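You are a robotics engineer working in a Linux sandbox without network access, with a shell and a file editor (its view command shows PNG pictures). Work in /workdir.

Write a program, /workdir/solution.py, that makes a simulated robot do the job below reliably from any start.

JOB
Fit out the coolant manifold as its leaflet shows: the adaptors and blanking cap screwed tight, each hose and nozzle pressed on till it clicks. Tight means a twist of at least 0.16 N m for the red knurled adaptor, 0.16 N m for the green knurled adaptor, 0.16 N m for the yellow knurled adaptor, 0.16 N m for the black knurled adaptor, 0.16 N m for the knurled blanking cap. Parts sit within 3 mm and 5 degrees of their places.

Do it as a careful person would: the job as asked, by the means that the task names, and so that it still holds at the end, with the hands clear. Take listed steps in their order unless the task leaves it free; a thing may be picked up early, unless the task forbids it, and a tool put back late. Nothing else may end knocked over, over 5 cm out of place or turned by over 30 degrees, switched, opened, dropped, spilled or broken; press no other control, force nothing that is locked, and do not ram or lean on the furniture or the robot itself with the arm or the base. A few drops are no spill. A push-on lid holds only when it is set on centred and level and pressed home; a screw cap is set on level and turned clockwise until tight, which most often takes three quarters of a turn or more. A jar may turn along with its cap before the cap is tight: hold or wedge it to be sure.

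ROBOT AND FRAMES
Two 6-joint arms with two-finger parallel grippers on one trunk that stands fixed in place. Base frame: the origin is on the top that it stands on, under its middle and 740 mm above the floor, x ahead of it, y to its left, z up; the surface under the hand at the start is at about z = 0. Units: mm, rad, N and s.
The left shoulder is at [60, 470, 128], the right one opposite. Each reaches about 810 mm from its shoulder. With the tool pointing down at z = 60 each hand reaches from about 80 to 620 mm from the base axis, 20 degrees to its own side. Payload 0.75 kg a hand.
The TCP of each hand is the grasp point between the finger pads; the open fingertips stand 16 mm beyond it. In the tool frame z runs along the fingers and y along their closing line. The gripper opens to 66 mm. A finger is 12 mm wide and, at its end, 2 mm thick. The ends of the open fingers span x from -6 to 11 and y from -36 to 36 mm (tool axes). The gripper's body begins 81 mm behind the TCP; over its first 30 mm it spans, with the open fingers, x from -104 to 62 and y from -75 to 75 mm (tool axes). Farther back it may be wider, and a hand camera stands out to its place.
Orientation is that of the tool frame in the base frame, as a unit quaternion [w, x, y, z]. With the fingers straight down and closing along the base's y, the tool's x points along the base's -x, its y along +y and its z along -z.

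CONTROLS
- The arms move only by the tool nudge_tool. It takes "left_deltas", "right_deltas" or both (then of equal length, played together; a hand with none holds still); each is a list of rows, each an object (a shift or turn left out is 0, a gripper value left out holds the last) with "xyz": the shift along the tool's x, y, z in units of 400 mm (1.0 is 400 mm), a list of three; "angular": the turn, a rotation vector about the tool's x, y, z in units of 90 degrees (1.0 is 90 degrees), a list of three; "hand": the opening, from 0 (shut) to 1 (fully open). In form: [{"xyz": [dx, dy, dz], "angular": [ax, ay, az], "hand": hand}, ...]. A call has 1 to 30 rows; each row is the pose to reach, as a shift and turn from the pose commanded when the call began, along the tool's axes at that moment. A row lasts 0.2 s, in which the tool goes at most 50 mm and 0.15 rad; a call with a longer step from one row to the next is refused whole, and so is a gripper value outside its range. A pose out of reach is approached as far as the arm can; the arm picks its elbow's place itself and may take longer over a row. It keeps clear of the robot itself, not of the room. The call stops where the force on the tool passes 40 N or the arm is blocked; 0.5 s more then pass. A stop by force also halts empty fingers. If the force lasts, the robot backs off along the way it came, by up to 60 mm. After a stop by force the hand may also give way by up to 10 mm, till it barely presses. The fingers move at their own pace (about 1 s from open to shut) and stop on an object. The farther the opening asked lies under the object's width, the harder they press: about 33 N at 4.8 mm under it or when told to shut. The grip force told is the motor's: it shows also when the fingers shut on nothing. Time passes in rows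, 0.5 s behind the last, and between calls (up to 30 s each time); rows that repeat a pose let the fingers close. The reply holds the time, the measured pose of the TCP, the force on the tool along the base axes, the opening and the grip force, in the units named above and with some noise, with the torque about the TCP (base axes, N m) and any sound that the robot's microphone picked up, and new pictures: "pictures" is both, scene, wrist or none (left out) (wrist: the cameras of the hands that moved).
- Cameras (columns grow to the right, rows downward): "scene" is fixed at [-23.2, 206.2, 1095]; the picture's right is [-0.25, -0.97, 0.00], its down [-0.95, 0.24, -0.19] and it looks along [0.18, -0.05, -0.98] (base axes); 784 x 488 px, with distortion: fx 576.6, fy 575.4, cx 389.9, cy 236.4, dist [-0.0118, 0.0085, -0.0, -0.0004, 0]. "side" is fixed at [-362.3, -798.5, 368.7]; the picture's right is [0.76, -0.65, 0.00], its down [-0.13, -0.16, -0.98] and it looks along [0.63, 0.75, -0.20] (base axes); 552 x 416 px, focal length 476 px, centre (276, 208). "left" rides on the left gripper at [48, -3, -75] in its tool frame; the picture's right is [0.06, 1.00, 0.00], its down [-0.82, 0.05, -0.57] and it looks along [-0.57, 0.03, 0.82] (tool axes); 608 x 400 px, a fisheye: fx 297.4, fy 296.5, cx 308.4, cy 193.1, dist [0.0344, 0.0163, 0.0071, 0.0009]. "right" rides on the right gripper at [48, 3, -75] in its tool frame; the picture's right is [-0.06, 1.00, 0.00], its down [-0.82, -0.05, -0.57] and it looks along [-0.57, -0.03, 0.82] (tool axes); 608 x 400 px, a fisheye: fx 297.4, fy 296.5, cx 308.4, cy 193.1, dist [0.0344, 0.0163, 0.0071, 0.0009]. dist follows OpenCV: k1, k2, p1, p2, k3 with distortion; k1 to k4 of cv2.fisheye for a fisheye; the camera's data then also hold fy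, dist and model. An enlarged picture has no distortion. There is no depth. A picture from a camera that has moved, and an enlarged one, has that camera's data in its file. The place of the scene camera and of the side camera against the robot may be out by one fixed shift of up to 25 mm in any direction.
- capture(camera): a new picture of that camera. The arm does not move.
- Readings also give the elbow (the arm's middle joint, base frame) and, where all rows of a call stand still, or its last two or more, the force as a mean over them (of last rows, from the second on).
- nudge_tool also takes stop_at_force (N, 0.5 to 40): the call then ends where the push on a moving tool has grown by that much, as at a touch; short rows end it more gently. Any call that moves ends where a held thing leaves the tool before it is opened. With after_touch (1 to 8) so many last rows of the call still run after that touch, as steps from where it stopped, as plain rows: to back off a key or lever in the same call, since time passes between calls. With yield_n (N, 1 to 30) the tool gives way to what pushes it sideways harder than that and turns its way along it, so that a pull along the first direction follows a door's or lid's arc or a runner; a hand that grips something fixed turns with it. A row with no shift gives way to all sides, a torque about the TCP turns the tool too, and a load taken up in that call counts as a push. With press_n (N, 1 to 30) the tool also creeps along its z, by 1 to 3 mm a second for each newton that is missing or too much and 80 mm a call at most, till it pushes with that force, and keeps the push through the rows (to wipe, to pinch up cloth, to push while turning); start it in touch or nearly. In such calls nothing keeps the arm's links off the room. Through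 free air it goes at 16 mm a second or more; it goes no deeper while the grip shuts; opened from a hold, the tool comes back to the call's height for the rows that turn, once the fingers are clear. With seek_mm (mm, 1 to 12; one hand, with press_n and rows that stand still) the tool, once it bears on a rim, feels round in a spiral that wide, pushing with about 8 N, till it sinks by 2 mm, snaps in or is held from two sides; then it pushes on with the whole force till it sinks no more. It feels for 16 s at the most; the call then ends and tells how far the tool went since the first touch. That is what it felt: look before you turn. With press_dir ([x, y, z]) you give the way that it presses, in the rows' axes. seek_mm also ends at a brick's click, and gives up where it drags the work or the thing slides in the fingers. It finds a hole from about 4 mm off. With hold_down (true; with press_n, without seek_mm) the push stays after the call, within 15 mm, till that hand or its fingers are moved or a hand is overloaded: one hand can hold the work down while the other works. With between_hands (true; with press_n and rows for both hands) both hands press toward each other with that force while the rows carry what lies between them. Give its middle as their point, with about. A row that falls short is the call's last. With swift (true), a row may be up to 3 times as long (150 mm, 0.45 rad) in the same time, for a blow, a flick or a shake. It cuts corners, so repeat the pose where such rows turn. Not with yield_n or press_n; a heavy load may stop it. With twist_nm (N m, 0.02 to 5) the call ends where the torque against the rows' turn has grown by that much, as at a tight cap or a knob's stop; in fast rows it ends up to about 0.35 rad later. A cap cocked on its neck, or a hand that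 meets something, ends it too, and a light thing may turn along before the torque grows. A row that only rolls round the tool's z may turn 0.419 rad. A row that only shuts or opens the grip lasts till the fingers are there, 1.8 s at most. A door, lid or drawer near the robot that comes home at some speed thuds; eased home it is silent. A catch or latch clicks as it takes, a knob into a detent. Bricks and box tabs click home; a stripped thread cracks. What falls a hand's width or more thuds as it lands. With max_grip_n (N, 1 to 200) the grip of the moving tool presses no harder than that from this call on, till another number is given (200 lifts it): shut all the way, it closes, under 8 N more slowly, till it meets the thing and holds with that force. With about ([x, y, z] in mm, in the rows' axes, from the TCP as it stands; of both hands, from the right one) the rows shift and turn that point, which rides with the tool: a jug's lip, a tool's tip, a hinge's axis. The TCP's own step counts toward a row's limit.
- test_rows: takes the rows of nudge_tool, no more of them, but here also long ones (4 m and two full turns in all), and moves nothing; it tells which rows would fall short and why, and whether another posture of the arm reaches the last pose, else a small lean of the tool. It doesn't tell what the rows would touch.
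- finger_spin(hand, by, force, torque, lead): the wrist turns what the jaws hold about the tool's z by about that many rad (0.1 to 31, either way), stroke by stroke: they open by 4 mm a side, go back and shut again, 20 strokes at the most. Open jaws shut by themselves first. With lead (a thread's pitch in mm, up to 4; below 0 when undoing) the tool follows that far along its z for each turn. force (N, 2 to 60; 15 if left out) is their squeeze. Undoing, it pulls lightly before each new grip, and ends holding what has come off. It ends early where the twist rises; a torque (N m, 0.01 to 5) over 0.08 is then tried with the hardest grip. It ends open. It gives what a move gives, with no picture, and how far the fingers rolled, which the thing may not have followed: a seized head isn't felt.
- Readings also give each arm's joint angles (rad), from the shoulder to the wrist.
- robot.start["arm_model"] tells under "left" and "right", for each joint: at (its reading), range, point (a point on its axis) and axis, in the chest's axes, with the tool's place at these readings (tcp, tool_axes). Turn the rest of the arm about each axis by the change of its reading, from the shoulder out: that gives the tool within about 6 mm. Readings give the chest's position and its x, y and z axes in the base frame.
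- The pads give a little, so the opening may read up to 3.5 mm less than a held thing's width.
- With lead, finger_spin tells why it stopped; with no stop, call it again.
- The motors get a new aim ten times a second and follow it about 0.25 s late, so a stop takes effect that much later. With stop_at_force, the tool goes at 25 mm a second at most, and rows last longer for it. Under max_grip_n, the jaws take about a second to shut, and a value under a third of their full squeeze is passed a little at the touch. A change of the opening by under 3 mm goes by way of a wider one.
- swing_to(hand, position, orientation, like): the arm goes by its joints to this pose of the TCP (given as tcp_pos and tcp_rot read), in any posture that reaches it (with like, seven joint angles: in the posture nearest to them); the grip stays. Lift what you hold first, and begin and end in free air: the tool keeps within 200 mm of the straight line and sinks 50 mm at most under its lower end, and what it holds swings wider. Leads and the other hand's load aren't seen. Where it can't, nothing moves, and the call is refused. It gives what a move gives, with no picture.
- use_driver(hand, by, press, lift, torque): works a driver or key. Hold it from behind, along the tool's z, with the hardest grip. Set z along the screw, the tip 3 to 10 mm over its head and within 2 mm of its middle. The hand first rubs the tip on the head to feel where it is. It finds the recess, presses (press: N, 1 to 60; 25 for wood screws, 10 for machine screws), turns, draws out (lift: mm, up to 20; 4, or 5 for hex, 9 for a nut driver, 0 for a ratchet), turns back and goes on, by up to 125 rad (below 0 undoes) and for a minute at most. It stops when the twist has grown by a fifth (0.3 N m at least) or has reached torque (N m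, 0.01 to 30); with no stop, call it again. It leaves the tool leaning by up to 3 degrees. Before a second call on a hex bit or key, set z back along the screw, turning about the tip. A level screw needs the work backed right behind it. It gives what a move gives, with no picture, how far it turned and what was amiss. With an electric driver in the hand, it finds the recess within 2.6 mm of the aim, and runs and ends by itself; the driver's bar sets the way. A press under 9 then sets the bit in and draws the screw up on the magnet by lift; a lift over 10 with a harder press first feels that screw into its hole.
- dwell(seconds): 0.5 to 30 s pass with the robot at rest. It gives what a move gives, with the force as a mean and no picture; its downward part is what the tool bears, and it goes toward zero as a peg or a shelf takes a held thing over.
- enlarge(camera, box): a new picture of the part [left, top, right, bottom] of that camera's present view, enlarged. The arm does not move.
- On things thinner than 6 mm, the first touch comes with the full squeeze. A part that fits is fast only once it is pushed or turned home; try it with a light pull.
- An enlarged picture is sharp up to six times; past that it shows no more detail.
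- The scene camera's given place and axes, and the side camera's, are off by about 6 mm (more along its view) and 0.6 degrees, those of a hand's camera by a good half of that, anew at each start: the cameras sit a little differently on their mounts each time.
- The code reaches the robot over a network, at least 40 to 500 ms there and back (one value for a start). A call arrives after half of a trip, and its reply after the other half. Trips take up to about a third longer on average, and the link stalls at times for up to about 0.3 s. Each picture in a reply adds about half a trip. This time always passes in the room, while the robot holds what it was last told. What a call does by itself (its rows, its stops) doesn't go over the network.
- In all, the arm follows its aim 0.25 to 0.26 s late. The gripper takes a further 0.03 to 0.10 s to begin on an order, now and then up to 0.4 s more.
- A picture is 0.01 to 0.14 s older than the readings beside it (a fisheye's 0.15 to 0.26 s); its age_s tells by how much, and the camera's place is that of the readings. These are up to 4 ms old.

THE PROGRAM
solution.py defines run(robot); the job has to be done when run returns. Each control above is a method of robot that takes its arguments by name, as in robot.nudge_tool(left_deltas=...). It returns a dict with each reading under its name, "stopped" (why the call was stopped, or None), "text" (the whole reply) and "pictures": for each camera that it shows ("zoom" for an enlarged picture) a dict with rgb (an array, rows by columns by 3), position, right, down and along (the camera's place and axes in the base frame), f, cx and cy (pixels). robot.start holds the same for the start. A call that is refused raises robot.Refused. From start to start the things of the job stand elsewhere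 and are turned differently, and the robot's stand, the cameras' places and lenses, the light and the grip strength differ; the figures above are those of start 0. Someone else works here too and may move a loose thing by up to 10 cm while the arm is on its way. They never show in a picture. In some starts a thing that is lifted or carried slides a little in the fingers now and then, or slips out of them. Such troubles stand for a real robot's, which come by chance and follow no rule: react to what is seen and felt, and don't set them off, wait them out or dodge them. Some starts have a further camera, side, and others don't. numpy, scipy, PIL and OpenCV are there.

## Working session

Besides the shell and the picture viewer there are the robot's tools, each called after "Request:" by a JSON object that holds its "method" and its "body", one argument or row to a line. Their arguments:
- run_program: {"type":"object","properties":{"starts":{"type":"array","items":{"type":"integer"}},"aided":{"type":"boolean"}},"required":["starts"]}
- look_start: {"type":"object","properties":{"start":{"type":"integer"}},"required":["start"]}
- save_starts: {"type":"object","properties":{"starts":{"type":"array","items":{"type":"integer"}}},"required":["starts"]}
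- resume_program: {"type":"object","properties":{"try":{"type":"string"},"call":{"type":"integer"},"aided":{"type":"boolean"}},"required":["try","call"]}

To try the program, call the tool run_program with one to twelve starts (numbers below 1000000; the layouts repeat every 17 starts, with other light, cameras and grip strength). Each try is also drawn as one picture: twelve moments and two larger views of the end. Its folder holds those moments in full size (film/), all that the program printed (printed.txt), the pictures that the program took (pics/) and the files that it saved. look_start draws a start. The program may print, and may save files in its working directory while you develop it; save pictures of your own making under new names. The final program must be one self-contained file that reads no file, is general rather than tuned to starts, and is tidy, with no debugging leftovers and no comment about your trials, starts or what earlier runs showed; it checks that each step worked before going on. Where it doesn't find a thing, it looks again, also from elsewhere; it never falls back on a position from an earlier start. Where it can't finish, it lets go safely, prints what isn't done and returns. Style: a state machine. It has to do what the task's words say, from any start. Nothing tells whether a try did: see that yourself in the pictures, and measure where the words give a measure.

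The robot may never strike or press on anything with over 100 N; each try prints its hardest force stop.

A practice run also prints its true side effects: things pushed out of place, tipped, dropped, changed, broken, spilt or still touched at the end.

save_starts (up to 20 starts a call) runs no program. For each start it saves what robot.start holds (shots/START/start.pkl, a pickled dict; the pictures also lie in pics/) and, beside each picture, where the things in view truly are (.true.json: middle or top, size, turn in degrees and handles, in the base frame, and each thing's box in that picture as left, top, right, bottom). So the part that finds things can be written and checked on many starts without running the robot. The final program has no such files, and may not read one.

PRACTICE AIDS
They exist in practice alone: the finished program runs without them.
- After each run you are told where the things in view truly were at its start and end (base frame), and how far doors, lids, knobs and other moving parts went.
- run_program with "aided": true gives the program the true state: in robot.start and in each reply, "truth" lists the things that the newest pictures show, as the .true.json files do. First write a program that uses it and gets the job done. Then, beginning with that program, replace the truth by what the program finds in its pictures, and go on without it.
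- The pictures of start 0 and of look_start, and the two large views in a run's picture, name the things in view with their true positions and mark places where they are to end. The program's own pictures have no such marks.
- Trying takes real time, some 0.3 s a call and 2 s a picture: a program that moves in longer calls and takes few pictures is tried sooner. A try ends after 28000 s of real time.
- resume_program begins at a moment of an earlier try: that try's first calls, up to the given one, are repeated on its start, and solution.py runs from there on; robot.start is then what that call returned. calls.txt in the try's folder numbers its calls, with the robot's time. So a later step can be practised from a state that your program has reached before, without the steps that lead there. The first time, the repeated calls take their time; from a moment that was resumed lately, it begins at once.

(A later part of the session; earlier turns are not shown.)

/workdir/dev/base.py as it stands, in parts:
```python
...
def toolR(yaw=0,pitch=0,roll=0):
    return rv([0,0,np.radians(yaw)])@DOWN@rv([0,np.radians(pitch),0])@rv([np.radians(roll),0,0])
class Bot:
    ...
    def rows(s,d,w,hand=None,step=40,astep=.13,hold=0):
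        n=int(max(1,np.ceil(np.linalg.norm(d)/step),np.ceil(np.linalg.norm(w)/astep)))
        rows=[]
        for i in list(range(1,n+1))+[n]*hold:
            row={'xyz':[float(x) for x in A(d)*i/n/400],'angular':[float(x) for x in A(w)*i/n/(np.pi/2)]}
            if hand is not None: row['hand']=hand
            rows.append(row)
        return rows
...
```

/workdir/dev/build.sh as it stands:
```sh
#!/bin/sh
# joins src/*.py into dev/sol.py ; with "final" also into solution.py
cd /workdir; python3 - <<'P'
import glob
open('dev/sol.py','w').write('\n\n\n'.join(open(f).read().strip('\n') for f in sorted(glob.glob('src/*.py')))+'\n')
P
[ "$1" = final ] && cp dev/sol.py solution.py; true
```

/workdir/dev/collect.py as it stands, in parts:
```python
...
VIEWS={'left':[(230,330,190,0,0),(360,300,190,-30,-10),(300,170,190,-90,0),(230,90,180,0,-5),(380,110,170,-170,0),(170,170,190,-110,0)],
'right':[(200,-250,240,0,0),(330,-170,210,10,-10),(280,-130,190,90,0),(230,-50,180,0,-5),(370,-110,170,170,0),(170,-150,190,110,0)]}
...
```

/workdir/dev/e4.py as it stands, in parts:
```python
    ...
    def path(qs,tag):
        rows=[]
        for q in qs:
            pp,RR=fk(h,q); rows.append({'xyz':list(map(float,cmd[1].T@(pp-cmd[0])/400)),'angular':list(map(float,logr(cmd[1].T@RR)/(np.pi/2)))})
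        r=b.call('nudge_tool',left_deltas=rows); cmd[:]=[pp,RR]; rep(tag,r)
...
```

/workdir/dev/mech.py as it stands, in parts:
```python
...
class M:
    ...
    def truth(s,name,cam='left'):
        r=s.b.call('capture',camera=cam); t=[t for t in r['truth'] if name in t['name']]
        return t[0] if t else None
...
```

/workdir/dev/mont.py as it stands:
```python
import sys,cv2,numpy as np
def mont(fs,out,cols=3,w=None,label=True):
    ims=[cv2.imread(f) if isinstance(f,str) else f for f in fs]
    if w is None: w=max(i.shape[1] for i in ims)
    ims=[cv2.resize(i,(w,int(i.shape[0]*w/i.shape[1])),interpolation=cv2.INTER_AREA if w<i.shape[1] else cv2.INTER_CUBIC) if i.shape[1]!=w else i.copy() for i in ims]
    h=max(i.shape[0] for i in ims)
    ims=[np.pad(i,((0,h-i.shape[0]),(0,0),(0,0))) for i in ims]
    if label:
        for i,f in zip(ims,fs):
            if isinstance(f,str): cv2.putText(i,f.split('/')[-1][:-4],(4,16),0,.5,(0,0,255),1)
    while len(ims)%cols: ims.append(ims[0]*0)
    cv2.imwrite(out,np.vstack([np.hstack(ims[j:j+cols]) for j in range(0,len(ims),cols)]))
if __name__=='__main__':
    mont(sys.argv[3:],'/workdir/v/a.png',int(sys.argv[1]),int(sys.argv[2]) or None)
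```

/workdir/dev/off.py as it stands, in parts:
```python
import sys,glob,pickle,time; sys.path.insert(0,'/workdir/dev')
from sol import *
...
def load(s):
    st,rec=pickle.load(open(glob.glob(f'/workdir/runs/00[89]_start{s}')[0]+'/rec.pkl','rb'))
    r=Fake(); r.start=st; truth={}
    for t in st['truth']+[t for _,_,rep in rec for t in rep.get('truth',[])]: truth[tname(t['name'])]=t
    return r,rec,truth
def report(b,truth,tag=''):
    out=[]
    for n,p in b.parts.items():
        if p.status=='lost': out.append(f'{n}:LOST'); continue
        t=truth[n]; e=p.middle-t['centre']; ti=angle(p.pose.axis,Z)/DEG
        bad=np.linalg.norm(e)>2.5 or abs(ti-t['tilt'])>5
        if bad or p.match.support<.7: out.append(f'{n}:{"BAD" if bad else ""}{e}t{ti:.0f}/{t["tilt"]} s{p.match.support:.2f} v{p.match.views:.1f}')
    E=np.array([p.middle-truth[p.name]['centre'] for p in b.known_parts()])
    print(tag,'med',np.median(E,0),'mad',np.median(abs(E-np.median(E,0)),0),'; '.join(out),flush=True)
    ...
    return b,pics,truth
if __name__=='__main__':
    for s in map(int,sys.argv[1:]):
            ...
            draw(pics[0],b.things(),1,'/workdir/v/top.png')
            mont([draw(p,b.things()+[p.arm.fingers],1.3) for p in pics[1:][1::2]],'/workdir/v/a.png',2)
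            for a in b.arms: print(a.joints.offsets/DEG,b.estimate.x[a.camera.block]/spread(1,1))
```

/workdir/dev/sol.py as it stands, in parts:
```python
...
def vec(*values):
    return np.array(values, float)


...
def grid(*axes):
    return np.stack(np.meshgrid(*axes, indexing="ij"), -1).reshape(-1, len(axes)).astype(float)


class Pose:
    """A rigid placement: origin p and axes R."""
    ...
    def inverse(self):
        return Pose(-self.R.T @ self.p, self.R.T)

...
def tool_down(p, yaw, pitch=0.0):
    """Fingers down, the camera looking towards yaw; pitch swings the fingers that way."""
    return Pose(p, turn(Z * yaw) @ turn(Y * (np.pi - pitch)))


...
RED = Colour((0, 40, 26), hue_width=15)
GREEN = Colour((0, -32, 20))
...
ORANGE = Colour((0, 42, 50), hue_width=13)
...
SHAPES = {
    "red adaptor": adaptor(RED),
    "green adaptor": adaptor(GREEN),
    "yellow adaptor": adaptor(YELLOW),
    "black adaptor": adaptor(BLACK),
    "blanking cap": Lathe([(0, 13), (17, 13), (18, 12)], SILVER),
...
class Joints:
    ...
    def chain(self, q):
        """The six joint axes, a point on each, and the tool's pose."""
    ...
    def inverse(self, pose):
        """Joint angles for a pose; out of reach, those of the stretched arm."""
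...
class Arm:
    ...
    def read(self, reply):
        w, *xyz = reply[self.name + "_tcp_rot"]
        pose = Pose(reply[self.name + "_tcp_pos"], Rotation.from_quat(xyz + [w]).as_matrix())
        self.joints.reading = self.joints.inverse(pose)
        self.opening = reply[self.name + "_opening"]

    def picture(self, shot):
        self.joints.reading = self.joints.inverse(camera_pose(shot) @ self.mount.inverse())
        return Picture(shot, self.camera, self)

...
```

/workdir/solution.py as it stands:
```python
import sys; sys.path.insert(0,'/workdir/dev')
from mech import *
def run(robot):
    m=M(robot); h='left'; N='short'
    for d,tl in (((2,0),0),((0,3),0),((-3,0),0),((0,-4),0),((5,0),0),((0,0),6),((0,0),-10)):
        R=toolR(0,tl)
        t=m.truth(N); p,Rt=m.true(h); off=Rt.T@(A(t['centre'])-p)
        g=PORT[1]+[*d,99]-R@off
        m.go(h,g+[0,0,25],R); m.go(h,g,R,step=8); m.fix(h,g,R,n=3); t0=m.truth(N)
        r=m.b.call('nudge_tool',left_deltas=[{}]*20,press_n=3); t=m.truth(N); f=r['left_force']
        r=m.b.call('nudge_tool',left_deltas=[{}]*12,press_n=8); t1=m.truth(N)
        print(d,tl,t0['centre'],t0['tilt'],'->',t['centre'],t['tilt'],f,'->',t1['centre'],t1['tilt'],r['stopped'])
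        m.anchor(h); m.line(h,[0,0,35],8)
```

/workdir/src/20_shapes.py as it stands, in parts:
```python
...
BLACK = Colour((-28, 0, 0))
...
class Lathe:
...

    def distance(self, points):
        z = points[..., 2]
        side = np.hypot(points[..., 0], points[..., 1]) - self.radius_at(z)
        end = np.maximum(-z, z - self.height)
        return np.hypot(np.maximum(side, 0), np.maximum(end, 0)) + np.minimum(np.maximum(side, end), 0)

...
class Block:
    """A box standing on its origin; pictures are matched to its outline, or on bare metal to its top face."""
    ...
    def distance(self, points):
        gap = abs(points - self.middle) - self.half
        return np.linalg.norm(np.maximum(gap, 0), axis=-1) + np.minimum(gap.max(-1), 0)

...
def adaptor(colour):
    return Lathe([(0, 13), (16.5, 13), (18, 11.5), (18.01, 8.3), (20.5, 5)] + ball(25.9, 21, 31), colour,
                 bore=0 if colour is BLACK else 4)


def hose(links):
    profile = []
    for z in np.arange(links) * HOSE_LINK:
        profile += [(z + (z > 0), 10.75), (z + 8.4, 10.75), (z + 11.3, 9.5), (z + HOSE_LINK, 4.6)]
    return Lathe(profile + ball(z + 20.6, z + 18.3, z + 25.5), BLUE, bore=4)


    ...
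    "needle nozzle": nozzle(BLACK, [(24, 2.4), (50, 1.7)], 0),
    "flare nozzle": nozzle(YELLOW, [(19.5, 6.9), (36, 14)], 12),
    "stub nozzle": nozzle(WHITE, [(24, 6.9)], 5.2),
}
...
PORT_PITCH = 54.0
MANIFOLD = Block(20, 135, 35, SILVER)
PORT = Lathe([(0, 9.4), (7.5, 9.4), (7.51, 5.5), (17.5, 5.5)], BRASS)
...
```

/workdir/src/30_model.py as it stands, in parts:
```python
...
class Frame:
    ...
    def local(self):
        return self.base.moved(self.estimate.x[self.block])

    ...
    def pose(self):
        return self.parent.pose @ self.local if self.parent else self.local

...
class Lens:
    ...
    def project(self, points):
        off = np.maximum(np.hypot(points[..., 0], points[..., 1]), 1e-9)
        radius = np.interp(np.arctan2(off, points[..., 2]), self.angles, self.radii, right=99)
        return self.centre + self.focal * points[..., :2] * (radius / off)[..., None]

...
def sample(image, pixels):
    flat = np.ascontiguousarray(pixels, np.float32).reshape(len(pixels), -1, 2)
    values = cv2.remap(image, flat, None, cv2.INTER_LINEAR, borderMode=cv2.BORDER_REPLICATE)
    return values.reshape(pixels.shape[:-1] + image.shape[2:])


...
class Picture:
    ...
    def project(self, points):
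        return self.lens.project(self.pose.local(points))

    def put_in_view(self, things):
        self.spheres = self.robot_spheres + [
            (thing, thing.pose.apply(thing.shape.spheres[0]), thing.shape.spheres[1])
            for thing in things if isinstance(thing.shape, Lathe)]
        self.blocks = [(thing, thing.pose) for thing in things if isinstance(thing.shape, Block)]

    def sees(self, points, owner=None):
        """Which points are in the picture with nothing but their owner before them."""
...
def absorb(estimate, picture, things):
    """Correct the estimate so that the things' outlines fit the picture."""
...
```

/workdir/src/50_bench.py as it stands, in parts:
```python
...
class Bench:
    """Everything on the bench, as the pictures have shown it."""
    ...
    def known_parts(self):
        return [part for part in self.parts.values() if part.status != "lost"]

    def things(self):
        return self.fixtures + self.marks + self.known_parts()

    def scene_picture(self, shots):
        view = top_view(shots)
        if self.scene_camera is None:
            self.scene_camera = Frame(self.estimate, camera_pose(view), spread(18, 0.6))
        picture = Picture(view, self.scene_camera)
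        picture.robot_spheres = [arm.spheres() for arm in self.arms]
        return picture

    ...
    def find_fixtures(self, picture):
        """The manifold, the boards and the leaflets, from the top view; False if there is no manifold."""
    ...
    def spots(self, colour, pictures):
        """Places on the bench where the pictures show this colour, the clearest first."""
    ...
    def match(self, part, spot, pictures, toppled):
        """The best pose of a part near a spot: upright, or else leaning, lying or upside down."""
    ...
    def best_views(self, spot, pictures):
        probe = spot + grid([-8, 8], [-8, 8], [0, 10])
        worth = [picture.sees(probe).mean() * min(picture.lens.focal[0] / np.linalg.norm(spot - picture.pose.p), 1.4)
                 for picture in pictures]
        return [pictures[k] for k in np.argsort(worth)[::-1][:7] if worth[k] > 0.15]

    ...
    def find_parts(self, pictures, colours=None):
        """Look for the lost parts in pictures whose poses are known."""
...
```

```bash
cd /workdir && python3 - <<'P'
import re
s=open('src/20_shapes.py').read()
s=s.replace("bore=0 if colour is BLACK else 4)","bore=0 if colour is BLACK else 3.3)").replace("BLUE, bore=4)","BLUE, bore=3.3)")
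s=s.replace("[(19.5, 6.9), (36, 14)], 12)","[(19.5, 6.9), (36, 14)], 11.4)").replace("[(24, 6.9)], 5.2)","[(24, 6.9)], 4.4)")
s=s.replace("MANIFOLD = Block(20, 135","MANIFOLD = Block(20.3, 135")
open('src/20_shapes.py','w').write(s)
s=open('dev/off.py').read()
s=s.replace("""    out=[]
    for n,p in b.parts.items():""","""    out=[]; med=np.median([p.middle-truth[p.name]['centre'] for p in b.known_parts()],0)
    for n,p in b.parts.items():""").replace("e=p.middle-t['centre'];","e=p.middle-t['centre']-med;").replace("p.match.support<.7","p.match.support<.6")
open('dev/off.py','w').write(s)
P
dev/build.sh; export OMP_NUM_THREADS=1 OPENBLAS_NUM_THREADS=1; (python3 dev/off.py 17 18 19 20 21 22 23 24 25 > /tmp/a.txt 2>&1 &  python3 dev/off.py 26 27 28 29 30 31 32 33 > /tmp/b.txt 2>&1; wait); cat /tmp/a.txt /tmp/b.txt
```

```text
17 man [238.9  68.8] -0.1 fx11 18s med [ 4.4 -1.2 -0.1] mad [0.6 0.5 0.3] 
18 man [339.2  20.9] 0.6 fx11 35s med [ 4.6  1.8 -0.1] mad [1.6 1.2 0.4] green adaptor:BAD[-2.6  1.5 -0.4]t0/0 s0.86 v3.1; needle nozzle:BAD[-5.3  1.2 -3.4]t32/0 s0.56 v5.3; blanking cap:BAD[-2.  -2.7  0.1]t0/0 s0.82 v4.0; short hose:BAD[ 2.3 -1.9 -0. ]t0/0 s0.76 v4.4; stub nozzle:BAD[265.8 418.7  12.2]t158/0 s0.69 v1.1
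19 man [342.4  23.2] 0.6 fx11 18s med [ 8.   3.  -0.1] mad [1.3 1.4 0.3] red adaptor:BAD[-3.8  2.  -0.5]t0/0 s0.73 v4.9; longest hose:BAD[ 3.2 -0.3  0.2]t0/0 s0.95 v3.9; medium hose:BAD[ 1.1 -3.2  0.6]t0/0 s0.84 v4.7; needle nozzle:BAD[ 3.1 -0.2  0. ]t0/0 s0.86 v2.4; blanking cap:BAD[-3.   1.9 -1.6]t178/0 s0.79 v5.4; stub nozzle:LOST
20 man [335.2  18.8] -0.4 fx11 22s med [ 0.2 -1.2 -0.4] mad [1.1 1.1 0.2] green adaptor:BAD[2.7 1.1 0. ]t0/0 s0.86 v4.7; yellow adaptor:BAD[ 2.   2.2 -0. ]t0/0 s0.87 v5.0; short hose:BAD[-0.5 -2.7 -0. ]t0/0 s0.87 v5.4; stub nozzle:BAD[162.8  49.5   0.5]t0/0 s0.61 v1.7
21 man [335.5  20.3] 0.4 fx11 20s med [ 1.1  0.2 -0.1] mad [1.2 0.9 0.3] red adaptor:BAD[-2.7  1.9 -0.5]t1/0 s0.81 v3.8; long hose:BAD[2.6 0.  0.3]t0/0 s0.96 v5.4; stub nozzle:BAD[132.1 109.3   0.5]t0/0 s0.59 v1.3
22 man [336.8  67.2] 0.0 fx11 22s med [ 1.9 -2.8 -0.2] mad [0.3 0.4 0.4] blanking cap:BAD[  43.1 -458.3   -2.1]t27/0 s0.67 v4.4; stub nozzle:BAD[-40.7 455.9  -2.9]t179/113 s0.57 v6.2
23 man [339.9  19.3] 0.3 fx11 26s med [ 6.  -0.5 -0.1] mad [0.6 0.7 0.3] black adaptor:BAD[-2.3  1.4 -0.4]t0/0 s0.96 v4.7; stub nozzle:BAD[232.3 256.2   0. ]t0/0 s0.57 v2.6
24 man [282.   21.3] 0.5 fx11 25s med [-1.8  2.2 -0.3] mad [1.6 0.5 0.2] green adaptor:BAD[-4. -1.  0.]t0/0 s0.77 v4.3; blanking cap:BAD[-4.6 -0.2 -0.8]t174/0 s0.68 v5.0; yellow adaptor:BAD[-2.5 -0.5  0. ]t0/0 s0.80 v5.9; short hose:BAD[ 1.  -3.4 -0. ]t0/0 s0.90 v3.0; black adaptor:BAD[-3.9  0.5 -0.3]t0/0 s0.84 v4.6; stub nozzle:BAD[370.8 254.8  -6. ]t120/0 s0.58 v1.9
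25 man [339.6  19.3] 0.4 fx11 21s med [ 5.4 -1.2 -0.1] mad [0.9 0.7 0.4] red adaptor:BAD[-1.3  2.1 -0.5]t0/0 s0.86 v4.0; medium hose:BAD[ 1.1 -2.2  0.7]t0/0 s0.88 v4.1; blanking cap:BAD[-0.8 -0.3  1.5]t28/17 s0.70 v6.1; black adaptor:BAD[-3.1  1.5 -0.5]t0/0 s0.97 v5.0; stub nozzle:BAD[ 2.6 -0.6  0. ]t0/0 s0.80 v3.4
26 man [286.7  70.5] 0.1 fx11 27s med [ 2.2  0.1 -0.1] mad [0.5 0.6 0.3] 
27 man [333.8  21. ] 0.4 fx11 19s med [ 0.   0.9 -0.4] mad [1.3 1.  0.2] red adaptor:BAD[-1.6  2.5 -0. ]t0/0 s0.83 v5.0; green adaptor:BAD[-3.2  0.2 -0.1]t0/0 s0.80 v5.0; blanking cap:BAD[ 1.1 -1.8 -0.9]t179/0 s0.76 v6.7; yellow adaptor:BAD[-2.5  0.2 -0.1]t90/90 s0.86 v5.0; flare nozzle:BAD[ 2.3 -1.   0.5]t1/0 s0.90 v3.2
28 man [287.3 121.6] 0.4 fx11 19s med [ 3.   1.7 -0.2] mad [0.7 0.5 0.2] stub nozzle:BAD[138.4 169.1   0.1]t0/0 s0.58 v2.1
29 man [338.4  18.3] 0.1 fx11 26s med [ 3.5 -2.2  0. ] mad [0.4 0.7 0.3] 
30 man [337.7  15.6] -0.8 fx11 31s med [ 2.6 -5.4 -0.4] mad [1.3 1.4 0.6] longest hose:BAD[-2.  -2.   0.6]t0/0 s0.93 v5.8; medium hose:BAD[-3.2  0.2  0.8]t0/0 s0.79 v5.3; needle nozzle:BAD[-2.1 -3.7 -1.1]t104/103 s0.77 v3.6; blanking cap:BAD[ 0.1 -0.2 -1.1]t177/0 s0.71 v7.0; yellow adaptor:BAD[0.4 3.7 0.1]t0/0 s0.81 v6.4; black adaptor:BAD[ 4.9  1.7 -0.6]t30/31 s0.87 v4.4; long hose:BAD[-0.1  3.   0.9]t0/0 s0.79 v7.0; stub nozzle:LOST
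31 man [340.9  72.7] 0.4 fx11 21s med [ 7.5  2.7 -0.1] mad [1.  0.6 0.3] green adaptor:BAD[-2.9  2.2 -0.6]t0/0 s0.87 v3.8; needle nozzle:BAD[ 0.6 -2.7  0. ]t0/0 s0.88 v5.0; stub nozzle:BAD[186.  230.4   0.1]t0/0 s0.55 v1.3
32 man [337.7 116.3] -0.2 fx11 23s med [ 2.6 -3.8 -0.3] mad [0.5 0.7 0.4] blanking cap:BAD[ 1.9 -0.6 -3.6]t170/0 s0.75 v6.3; stub nozzle:BAD[ 317.9 -235.   -11.6]t0/0 s0.51 v3.0
33 man [338.2  19.8] 0.2 fx11 20s med [ 3.7 -0.4 -0.2] mad [1.  0.2 0.2] 
```

```bash
cd /workdir && cat dev/mont.py && cat > dev/cache.py <<'P'
# caches calibrated bench (before the full find_parts) for each recorded start
import sys; sys.path.insert(0,'/workdir/dev')
from off import *
def calibrated(s):
    r,rec,truth=load(s); b=Bench(r)
    for a in b.arms: a.joints.reading=a.joints.inverse(tool_down(vec(270,450*a.side,300),0))
    top=b.scene_picture([c for k,c,_ in rec if k in('scene','tile')])
    b.find_fixtures(top); b.absorb(top)
    b.find_parts([top],(RED,GREEN,ORANGE)); b.absorb(top)
    pics=[top]
    for k,c,rep in rec:
        if k in('left','right'):
            a=b.arms[k=='right']; a.read(rep); p=a.picture(c); b.absorb(p,[a.fingers]); pics.append(p)
    b.estimate.cov*=4
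    for p in pics: b.absorb(p,[p.arm.fingers] if p.arm else [])
    return b,pics,truth
def rgb(p): return (cv2.cvtColor(p.lab,cv2.COLOR_LAB2BGR)*255).clip(0,255).astype(np.uint8)
def crop(p,pt,half=30,size=150):
    u=p.project(np.array(pt,float)); sc=np.linalg.norm(p.project(pt+p.pose.R[:,0])-u)
    k=size/(2*half*sc); M=np.array([[k,0,size/2-k*u[0]],[0,k,size/2-k*u[1]]])
    return cv2.warpAffine(rgb(p),M,(size,size),flags=cv2.INTER_CUBIC)
if __name__=='__main__':
    name=sys.argv[1]; rows=[]
    for s in map(int,sys.argv[2:]):
        b,pics,truth=calibrated(s); c=np.array(truth[name]['centre'])+np.median([p.middle-truth[p.name]['centre'] for p in b.known_parts()],0)
        v=[pics[0]]+[p for p in b.best_views(c,pics) if p is not pics[0]][:5]
        ims=[crop(p,c) for p in v]; ims+=[ims[0]*0]*(6-len(ims)); cv2.putText(ims[0],str(s),(2,14),0,.5,(0,0,255))
        rows.append(np.hstack(ims))
        sp=b.spots(SHAPES[name].colour,pics)
        print(s,c,[round(np.linalg.norm((x-c)[:2])) for x in sp],[p.lab[tuple(np.round(p.project(c)[::-1]).astype(int))].round() for p in v[:3]])
    cv2.imwrite('/workdir/v/a.png',np.vstack(rows))
P
export OMP_NUM_THREADS=1 OPENBLAS_NUM_THREADS=1; python3 dev/cache.py "stub nozzle" 18 19 20 21 23 24 30
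```

```text
import sys,cv2,numpy as np
def mont(fs,out,cols=3,w=None,label=True):
    ims=[cv2.imread(f) if isinstance(f,str) else f for f in fs]
    if w is None: w=max(i.shape[1] for i in ims)
    ims=[cv2.resize(i,(w,int(i.shape[0]*w/i.shape[1])),interpolation=cv2.INTER_AREA if w<i.shape[1] else cv2.INTER_CUBIC) if i.shape[1]!=w else i.copy() for i in ims]
    h=max(i.shape[0] for i in ims)
    ims=[np.pad(i,((0,h-i.shape[0]),(0,0),(0,0))) for i in ims]
    if label:
        for i,f in zip(ims,fs):
            if isinstance(f,str): cv2.putText(i,f.split('/')[-1][:-4],(4,16),0,.5,(0,0,255),1)
    while len(ims)%cols: ims.append(ims[0]*0)
    cv2.imwrite(out,np.vstack([np.hstack(ims[j:j+cols]) for j in range(0,len(ims),cols)]))
if __name__=='__main__':
    mont(sys.argv[3:],'/workdir/v/a.png',int(sys.argv[1]),int(sys.argv[2]) or None)
18 [ 279.4 -294.6   11.7] [500, 521, 542, 557, 480, 565, 460, 322, 552, 369, 527, 348] [array([77., -0., -2.], dtype=float32), array([56.,  0., -1.], dtype=float32), array([44., -1.,  0.], dtype=float32)]
19 [378.8 -11.4  11.5] [160, 364, 279, 170, 356, 250, 161, 232, 374, 367, 316, 392] [array([18.,  0., -2.], dtype=float32), array([34., -0., -1.], dtype=float32), array([48., -0.,  0.], dtype=float32)]
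20 [379.9  55.8  11.5] [215, 336, 156, 340, 201, 224, 155, 173, 161, 185, 317, 356] [array([40.,  0., -2.], dtype=float32), array([19., -0., -2.], dtype=float32), array([48., -0.,  1.], dtype=float32)]
21 [395.6   0.   11.7] [151, 185, 139, 378, 131, 245, 133, 165, 144, 379, 165, 127] [array([56.,  0., -2.], dtype=float32), array([65.,  1., -4.], dtype=float32), array([58., -0., -1.], dtype=float32)]
23 [281.2  -7.9  11.9] [332, 311, 295, 350, 283, 393, 374, 413, 269, 257, 232, 247] [array([83.,  0.,  1.], dtype=float32), array([73., -0., -0.], dtype=float32), array([42., -0.,  2.], dtype=float32)]
24 [119.4 -57.3  11.8] [430, 417, 441, 405, 455, 368, 375, 367, 372, 395, 378, 364] [array([20.,  1., -2.], dtype=float32), array([27.,  1., -1.], dtype=float32), array([58., -1.,  0.], dtype=float32)]
30 [ 168.  -178.8   10.2] [424, 384, 436, 454, 474, 366, 418, 384, 389, 449, 398, 390] [array([28.,  0., -2.], dtype=float32), array([43.,  0., -2.], dtype=float32), array([45., -0.,  1.], dtype=float32)]
```

View /workdir/v/a.png

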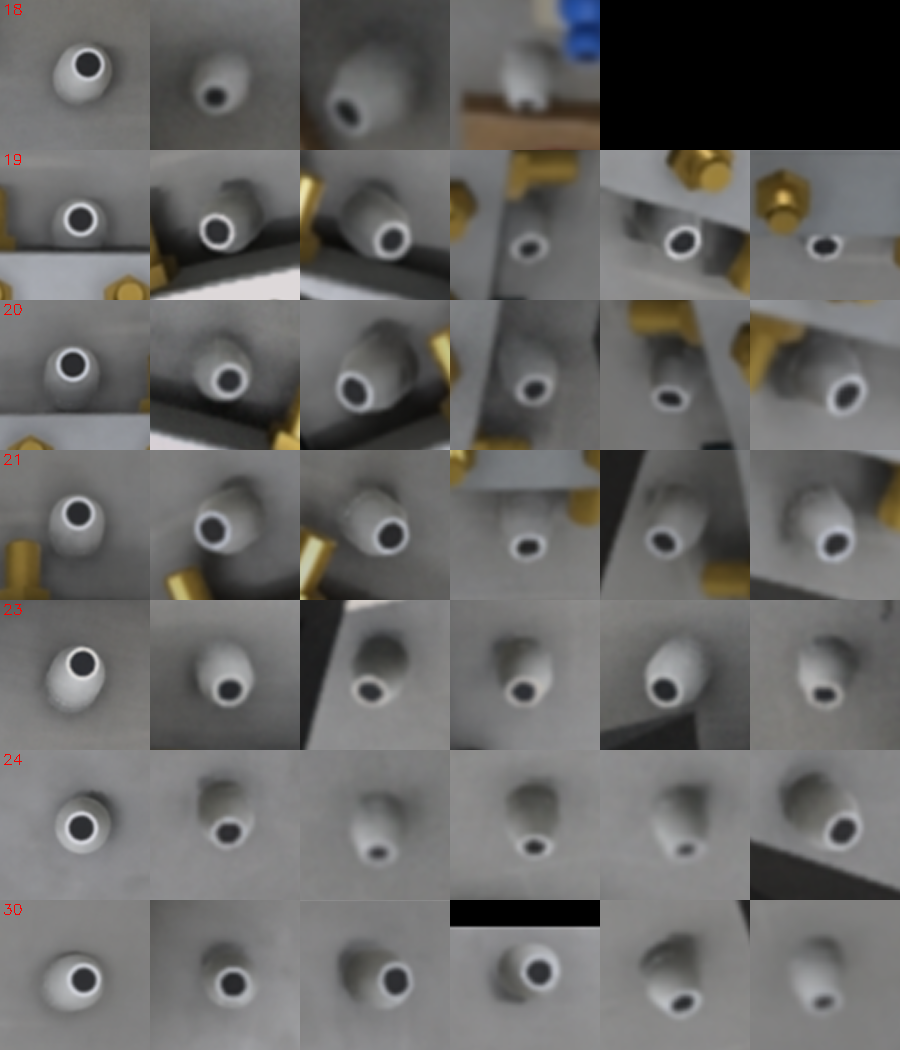

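```bash
cd /workdir && export OMP_NUM_THREADS=1 OPENBLAS_NUM_THREADS=1; python3 dev/off.py 20 | tail -4
```

```text
found 23 med [ 2.3 -0.4  0. ] mad [0.7 0.6 0.1] stub nozzle:BAD[167.3  36.7   0. ]t0/0 s0.61 v1.7
20 man [335.2  18.8] -0.4 fx11 25s med [ 0.2 -1.2 -0.4] mad [1.1 1.1 0.2] green adaptor:BAD[2.7 1.1 0. ]t0/0 s0.86 v4.7; yellow adaptor:BAD[ 2.   2.2 -0. ]t0/0 s0.87 v5.0; short hose:BAD[-0.5 -2.7 -0. ]t0/0 s0.87 v5.4; stub nozzle:BAD[162.8  49.5   0.5]t0/0 s0.61 v1.7
[ 0.3 -0.2 -0.2 -1.1 -0.2  0.8] [ 3.4 -1.5  0.8 -0.3  0.2 -0.3]
[-1.1 -0.2 -0.1  1.3  1.4  0.3] [-1.2 -0.4  3.1  0.1  0.1  0. ]
```

View /workdir/v/top.png

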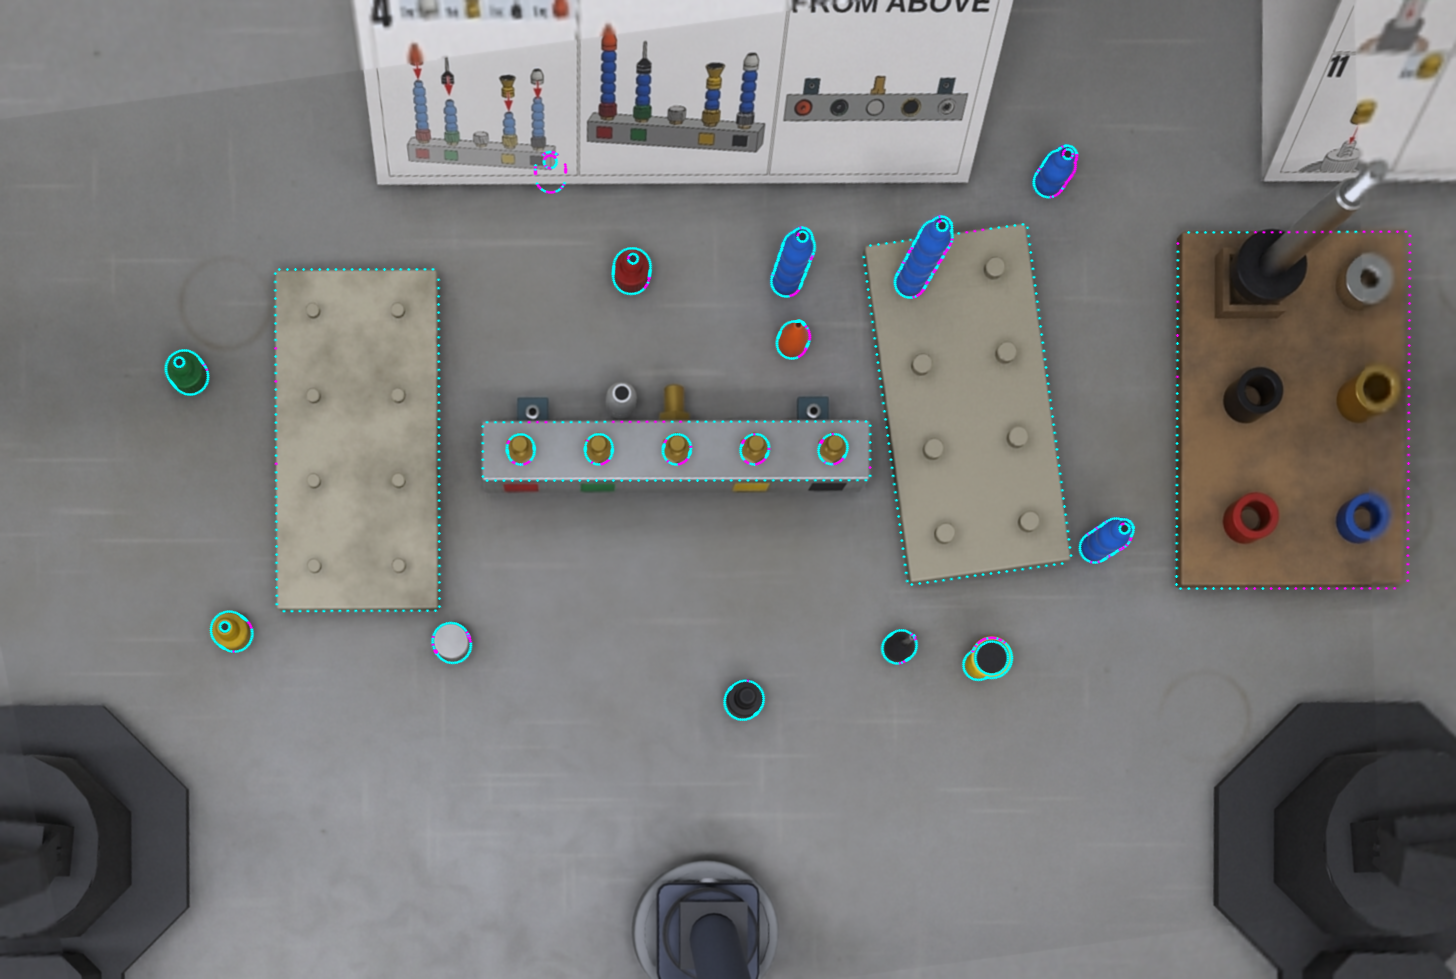

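```bash
cd /workdir && df -h /tmp | tail -1; mkdir -p /tmp/cal; cat > /tmp/mk.py <<'P'
import sys; sys.path.insert(0,'/workdir/dev')
from cache import *
for s in map(int,sys.argv[1:]):
    b,pics,truth=calibrated(s)
    for p in b.parts.values(): p.status='lost'
    pics[0].plan=None
    b.find_parts(pics,(RED,GREEN,ORANGE,YELLOW,BLUE,BLACK))
    b.estimate.cov*=4
    for p in pics: b.absorb(p,[p.arm.fingers] if p.arm else [])
    for a in b.arms: a.robot=None
    for p in b.parts.values(): p.match=None
    pickle.dump((b,pics,truth),open(f'/tmp/cal/{s}.pkl','wb'))
    print(s,b.wheel_board.pose.local(np.array(truth['wheel arbor']['centre'])),b.wheel_board.pose.local(np.array(truth['wheel pack leaflet']['centre'])) if 'wheel pack leaflet' in truth else '', b.fixtures[-1].pose.p,truth.get('coolant header leaflet',{}).get('centre'),flush=True)
P
export OMP_NUM_THREADS=1 OPENBLAS_NUM_THREADS=1; (python3 /tmp/mk.py 17 18 19 20 21 22 23 24 25 > /tmp/a.txt 2>&1 &  python3 /tmp/mk.py 26 27 28 29 30 31 32 33 > /tmp/b.txt 2>&1; wait); cat /tmp/a.txt /tmp/b.txt
```

```text
/dev/vda        252G  2.2G   79G   3% /
17 [ 82.   39.4 104. ] [ 257.  -184.8  133. ] [470.8  76.3 -17.5] [524.0, 73.0, 133.0]
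18 [ 75.9  35.4 104. ]  [574.9  29.5 -17.5] [629.0, 20.0, 133.0]
19 [ 73.2  33.9 104. ]  [576.3  23.7 -17.5] [629.0, 20.0, 133.0]
20 [ 86.9  39.3 104. ]  [571.2  17.4 -17.5] [629.0, 20.0, 133.0]
21 [ 81.2  36.9 104. ]  [557.6  19.2 -17.5] [612.0, 17.0, 133.0]
22 [ 82.6  39.9 104. ]  [566.7  92.4 -17.5] [621.0, 99.0, 133.0]
23 [ 77.8  37.6 104. ]  [547.3 150.3 -17.5] [599.0, 153.0, 133.0]
24 [ 84.1  33.7 104. ]  [517.9  25.6 -17.5] [579.0, 20.0, 133.0]
25 [ 77.4  38.  104. ]  [575.6  22.9 -17.5] [629.0, 20.0, 133.0]
26 [ 81.9  36.4 104. ]  [520.8  39.  -17.5] [576.0, 34.0, 133.0]
27 [ 82.7  35.8 104. ]  [563.8  20.7 -17.5] [625.0, 14.0, 133.0]
28 [ 79.5  35.  104. ] [ 251.9 -191.2  133. ] [508.8 166.5 -17.5] [566.0, 164.0, 133.0]
29 [ 80.6  39.6 104. ]  [574.5  20.5 -17.5] [629.0, 20.0, 133.0]
30 [ 87.4  44.1 104. ]  [571.6   8.5 -17.5] [629.0, 20.0, 133.0]
31 [ 75.4  34.5 104. ]  [583.1  65.7 -17.5] [631.0, 55.0, 133.0]
32 [ 82.5  41.7 104. ]  [557.8 139.6 -17.5] [614.0, 147.0, 133.0]
33 [ 79.6  37.7 104. ]  [574.1  22.7 -17.5] [629.0, 20.0, 133.0]
```

```bash
cd /workdir && cat > /tmp/nov.py <<'P'
import sys; sys.path.insert(0,'/workdir/dev')
from cache import *
def spots(b,pictures,feat):
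    xs, ys = (np.arange(low, high, 3.0) for low, high in zip(*WORK_AREA))
    points = grid(xs, ys, [12])
    total, weights = 0, 0.2
    for picture in pictures:
        picture.put_in_view(b.things())
        near = picture.lens.focal[0] / np.linalg.norm(points - picture.pose.p, axis=1)
        seen=picture.sees(points).reshape(len(xs),len(ys))
        w=(np.minimum(near, 1.2) ** 2).reshape(seen.shape)
        fine=grid(np.arange(xs[0],xs[-1]+1.1,1.5),np.arange(ys[0],ys[-1]+1.1,1.5),[12]).reshape(2*len(xs)-1,-1,3)
        L=sample(np.ascontiguousarray(picture.lab[...,0]),picture.project(fine))
        gx,gy=cv2.Sobel(L,-1,1,0)/8,cv2.Sobel(L,-1,0,1)/8
        m=cv2.resize(cv2.erode(seen.astype(np.uint8),np.ones((3,3))),gx.shape[::-1],interpolation=cv2.INTER_NEAREST)
        g=np.hypot(gx,gy); k=m/np.maximum(g/feat,1)
        gx*=k;gy*=k
        a,bb,c=[cv2.GaussianBlur(v,(0,0),6)[::2,::2] for v in (gx*gx,gx*gy,gy*gy)]
        e=np.sqrt(np.maximum((a+c)/2-np.sqrt((a-c)**2/4+bb*bb),0))
        total=total+w*seen*e; weights=weights+w*seen
    free = np.linalg.norm(abs(points[:, :2]) - vec(60, 470), axis=1) > 125
    for thing in b.things():
        if thing not in b.boards and hasattr(thing.shape,'distance'):
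            free &= thing.shape.distance(thing.pose.local(points)) > 6
    pres=(free.reshape(seen.shape)*total/weights); im=pres.copy(); pres=pres.ravel(); out=[]
    while len(out)<40:
        out.append((points[pres.argmax()],pres.max())); pres[np.linalg.norm(points - out[-1][0], axis=1) < 24] = 0
    return out,im
ims=[]
for s in map(int,sys.argv[1:]):
    b,pics,truth=pickle.load(open(f'/tmp/cal/{s}.pkl','rb'))
    med=np.median([p.middle-truth[p.name]['centre'] for p in b.known_parts()],0)
    sp,im=spots(b,pics,3.0); o=[]
    for n in ('stub nozzle','blanking cap'):
        d=[np.linalg.norm((x-truth[n]['centre']-med)[:2]) for x,_ in sp]; k=int(np.argmin(d)); o.append(f'{n[:4]} rank {k} d {d[k]:.0f} v {sp[k][1]:.2f}')
    print(s,o,'%.2f'%sp[20][1],flush=True); ims.append(cv2.cvtColor((im[::-1,::-1]*170).clip(0,255).astype(np.uint8),cv2.COLOR_GRAY2BGR))
mont(ims,'/workdir/v/a.png',4)
P
export OMP_NUM_THREADS=1 OPENBLAS_NUM_THREADS=1; python3 /tmp/nov.py $(seq 17 33)
```

```text
17 ['stub rank 0 d 6 v 1.45', 'blan rank 3 d 5 v 1.28'] 1.12
18 ['stub rank 0 d 4 v 1.39', 'blan rank 1 d 13 v 1.27'] 1.06
19 ['stub rank 0 d 2 v 1.49', 'blan rank 2 d 4 v 1.23'] 1.06
20 ['stub rank 0 d 3 v 1.48', 'blan rank 3 d 4 v 1.27'] 1.08
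21 ['stub rank 0 d 4 v 1.49', 'blan rank 1 d 2 v 1.31'] 1.08
22 ['stub rank 0 d 5 v 1.47', 'blan rank 8 d 8 v 1.22'] 1.09
23 ['stub rank 0 d 6 v 1.37', 'blan rank 2 d 6 v 1.22'] 1.07
24 ['stub rank 1 d 7 v 1.32', 'blan rank 2 d 11 v 1.29'] 1.08
25 ['stub rank 4 d 6 v 1.23', 'blan rank 7 d 11 v 1.21'] 1.03
26 ['stub rank 4 d 9 v 1.21', 'blan rank 6 d 8 v 1.20'] 1.04
27 ['stub rank 0 d 1 v 1.45', 'blan rank 2 d 6 v 1.24'] 1.04
28 ['stub rank 0 d 5 v 1.58', 'blan rank 9 d 6 v 1.21'] 1.11
29 ['stub rank 6 d 3 v 1.21', 'blan rank 11 d 2 v 1.17'] 1.08
30 ['stub rank 0 d 4 v 1.43', 'blan rank 6 d 5 v 1.18'] 1.05
31 ['stub rank 0 d 6 v 1.53', 'blan rank 3 d 5 v 1.25'] 1.06
32 ['stub rank 0 d 3 v 1.49', 'blan rank 13 d 3 v 1.17'] 1.11
33 ['stub rank 0 d 11 v 1.44', 'blan rank 7 d 4 v 1.19'] 1.07
```

View /workdir/v/a.png

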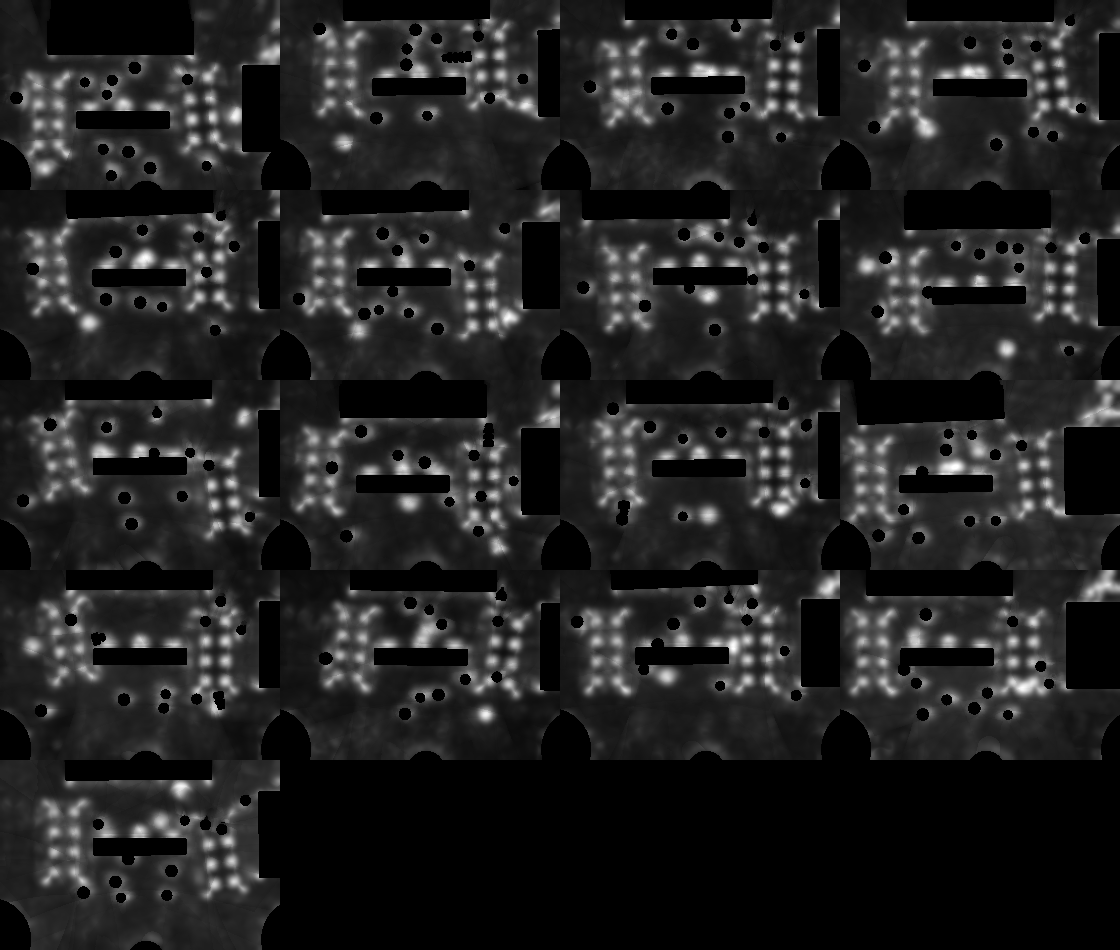

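```bash
cd /workdir && cat dev/kin.py | head -40; cat > /tmp/lag.py <<'P'
import sys; sys.path.insert(0,'/workdir/dev')
from off import *
from collect import VIEWS
import kin
np.set_printoptions(precision=2,suppress=True,linewidth=170)
D=[]
for s in range(17,34):
    r,rec,truth=load(s); b=Bench(r); k={'left':0,'right':0}; prev={a.name:a.joints.inverse(tool_down(vec(270,450*a.side,300),0)) for a in b.arms}
    for kind,c,rep in rec:
        if kind in k:
            a=b.arms[kind=='right']; a.read(rep); v=VIEWS[kind][k[kind]]; k[kind]+=1
            aim=a.joints.inverse(Pose(v[:3],kin.toolR(*v[3:]))); q=a.joints.reading
            ax,pt,tp=a.joints.chain(q); F=vec(*rep[kind+'_force']); T=vec(*rep[kind+'_ft_torque'])
            tau=np.array([x@(T+np.cross((tp.p-p)/1000,F)) for x,p in zip(ax,pt)])
            g=[np.hypot(*(pt[2]-pt[0])[:2])*np.sign(q[1]+.196),np.hypot(*(pt[3]-pt[0])[:2])]
            lev=np.array([x@np.cross((tp.p-tp.axis*120-p)/1000,-Z) for x,p in zip(ax,pt)])
            D.append((s,kind=='right',(aim-q)*1e3,tau,np.sign(aim-prev[kind]),lev)); prev[kind]=aim
L,T,S,G=(np.array([d[i] for d in D]) for i in (2,3,4,5)); st=np.array([d[0]*2+d[1] for d in D])
for j in range(6):
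    for name,A_ in (('tau',np.c_[T[:,j],G[:,j],np.ones(len(L))]),('dir',np.c_[S[:,j],G[:,j],np.ones(len(L))])):
        c=np.linalg.lstsq(A_,L[:,j],rcond=None)[0]; e=L[:,j]-A_@c
        e2=e-np.array([e[st==k].mean() for k in st])
        print(j,name,c,'rms %.2f within-arm %.2f'%(e.std(),e2.std()),'tau sd %.2f'%T[:,j].std())
    c=[np.linalg.lstsq(np.c_[S[st==k,j],np.ones(6)],L[st==k,j]-G[st==k,j]*c[1],rcond=None)[0][0] for k in np.unique(st)]; print('   band by arm',np.percentile(c,[0,10,50,90,100]))
P
python3 /tmp/lag.py
```

```text
from base import *
UP,FORE,TOOL,BEND=305.9,300.,200.,.196
def shoulder(h): return A([60,470. if h=='left' else -470.,128.2])
def sgn(h): return A([-1,1,1,-1,1,-1.]) if h=='left' else np.ones(6)
def Rz(a): return rv([0,0,a])
def Ry(a): return rv([0,a,0])
def fk(h,q):
    q=q*sgn(h); B=Rz(q[0]); F=B@Ry(q[1]+q[2])
    w=shoulder(h)+B@Ry(q[1]+BEND)@[0,0,UP]+F[:,2]*FORE
    R=F@Rz(q[3])@Ry(q[4])@Rz(q[5])
    return w+R[:,2]*TOOL,R
def ik(h,p,R):
    w=p-R[:,2]*TOOL-shoulder(h); q0=np.arctan2(w[1],w[0]); r=np.hypot(w[0],w[1]); d=np.linalg.norm(w)
    e=np.arccos(np.clip((d*d-UP**2-FORE**2)/(2*UP*FORE),-1,1))
    a=np.arctan2(r,w[2])-np.arctan2(FORE*np.sin(e),UP+FORE*np.cos(e))
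    M=(Rz(q0)@Ry(a+e)).T@R
    return A([q0,a-BEND,e+BEND,np.arctan2(M[1,2],M[0,2]),np.arccos(M[2,2]),np.arctan2(M[2,1],-M[2,0])])*sgn(h)
0 tau [ 1.41  0.   -1.04] rms 3.98 within-arm 3.01 tau sd 0.23
0 dir [ 0.48  0.   -1.06] rms 3.96 within-arm 2.79 tau sd 0.23
   band by arm [-1.18  0.31  1.2   2.73  3.17]
1 tau [  5.64 -13.58   3.17] rms 8.66 within-arm 7.76 tau sd 0.43
1 dir [  9.98 -14.    -1.95] rms 5.07 within-arm 3.38 tau sd 0.43
   band by arm [ 5.1   7.61 10.05 12.65 13.09]
2 tau [  -2.58 -317.75   92.82] rms 4.64 within-arm 3.77 tau sd 1.72
2 dir [   4.87 -327.34   95.23] rms 4.48 within-arm 3.65 tau sd 1.72
   band by arm [0.97 2.78 4.95 6.73 9.87]
3 tau [ -16.01 1364.81    1.9 ] rms 7.77 within-arm 5.18 tau sd 0.12
3 dir [   5.03 1785.05    1.33] rms 6.91 within-arm 5.45 tau sd 0.12
   band by arm [-0.06  0.36  4.25  8.47  9.64]
4 tau [   1.38 -347.9    -1.85] rms 3.94 within-arm 3.37 tau sd 0.98
4 dir [  2.   -78.53  -0.83] rms 3.74 within-arm 3.14 tau sd 0.98
   band by arm [-0.52  0.13  2.12  3.73  4.8 ]
5 tau [-44.46   0.    -1.58] rms 5.89 within-arm 4.08 tau sd 0.02
5 dir [ 2.56  0.   -1.64] rms 5.41 within-arm 3.36 tau sd 0.02
   band by arm [0.05 1.23 2.24 4.23 6.12]
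```

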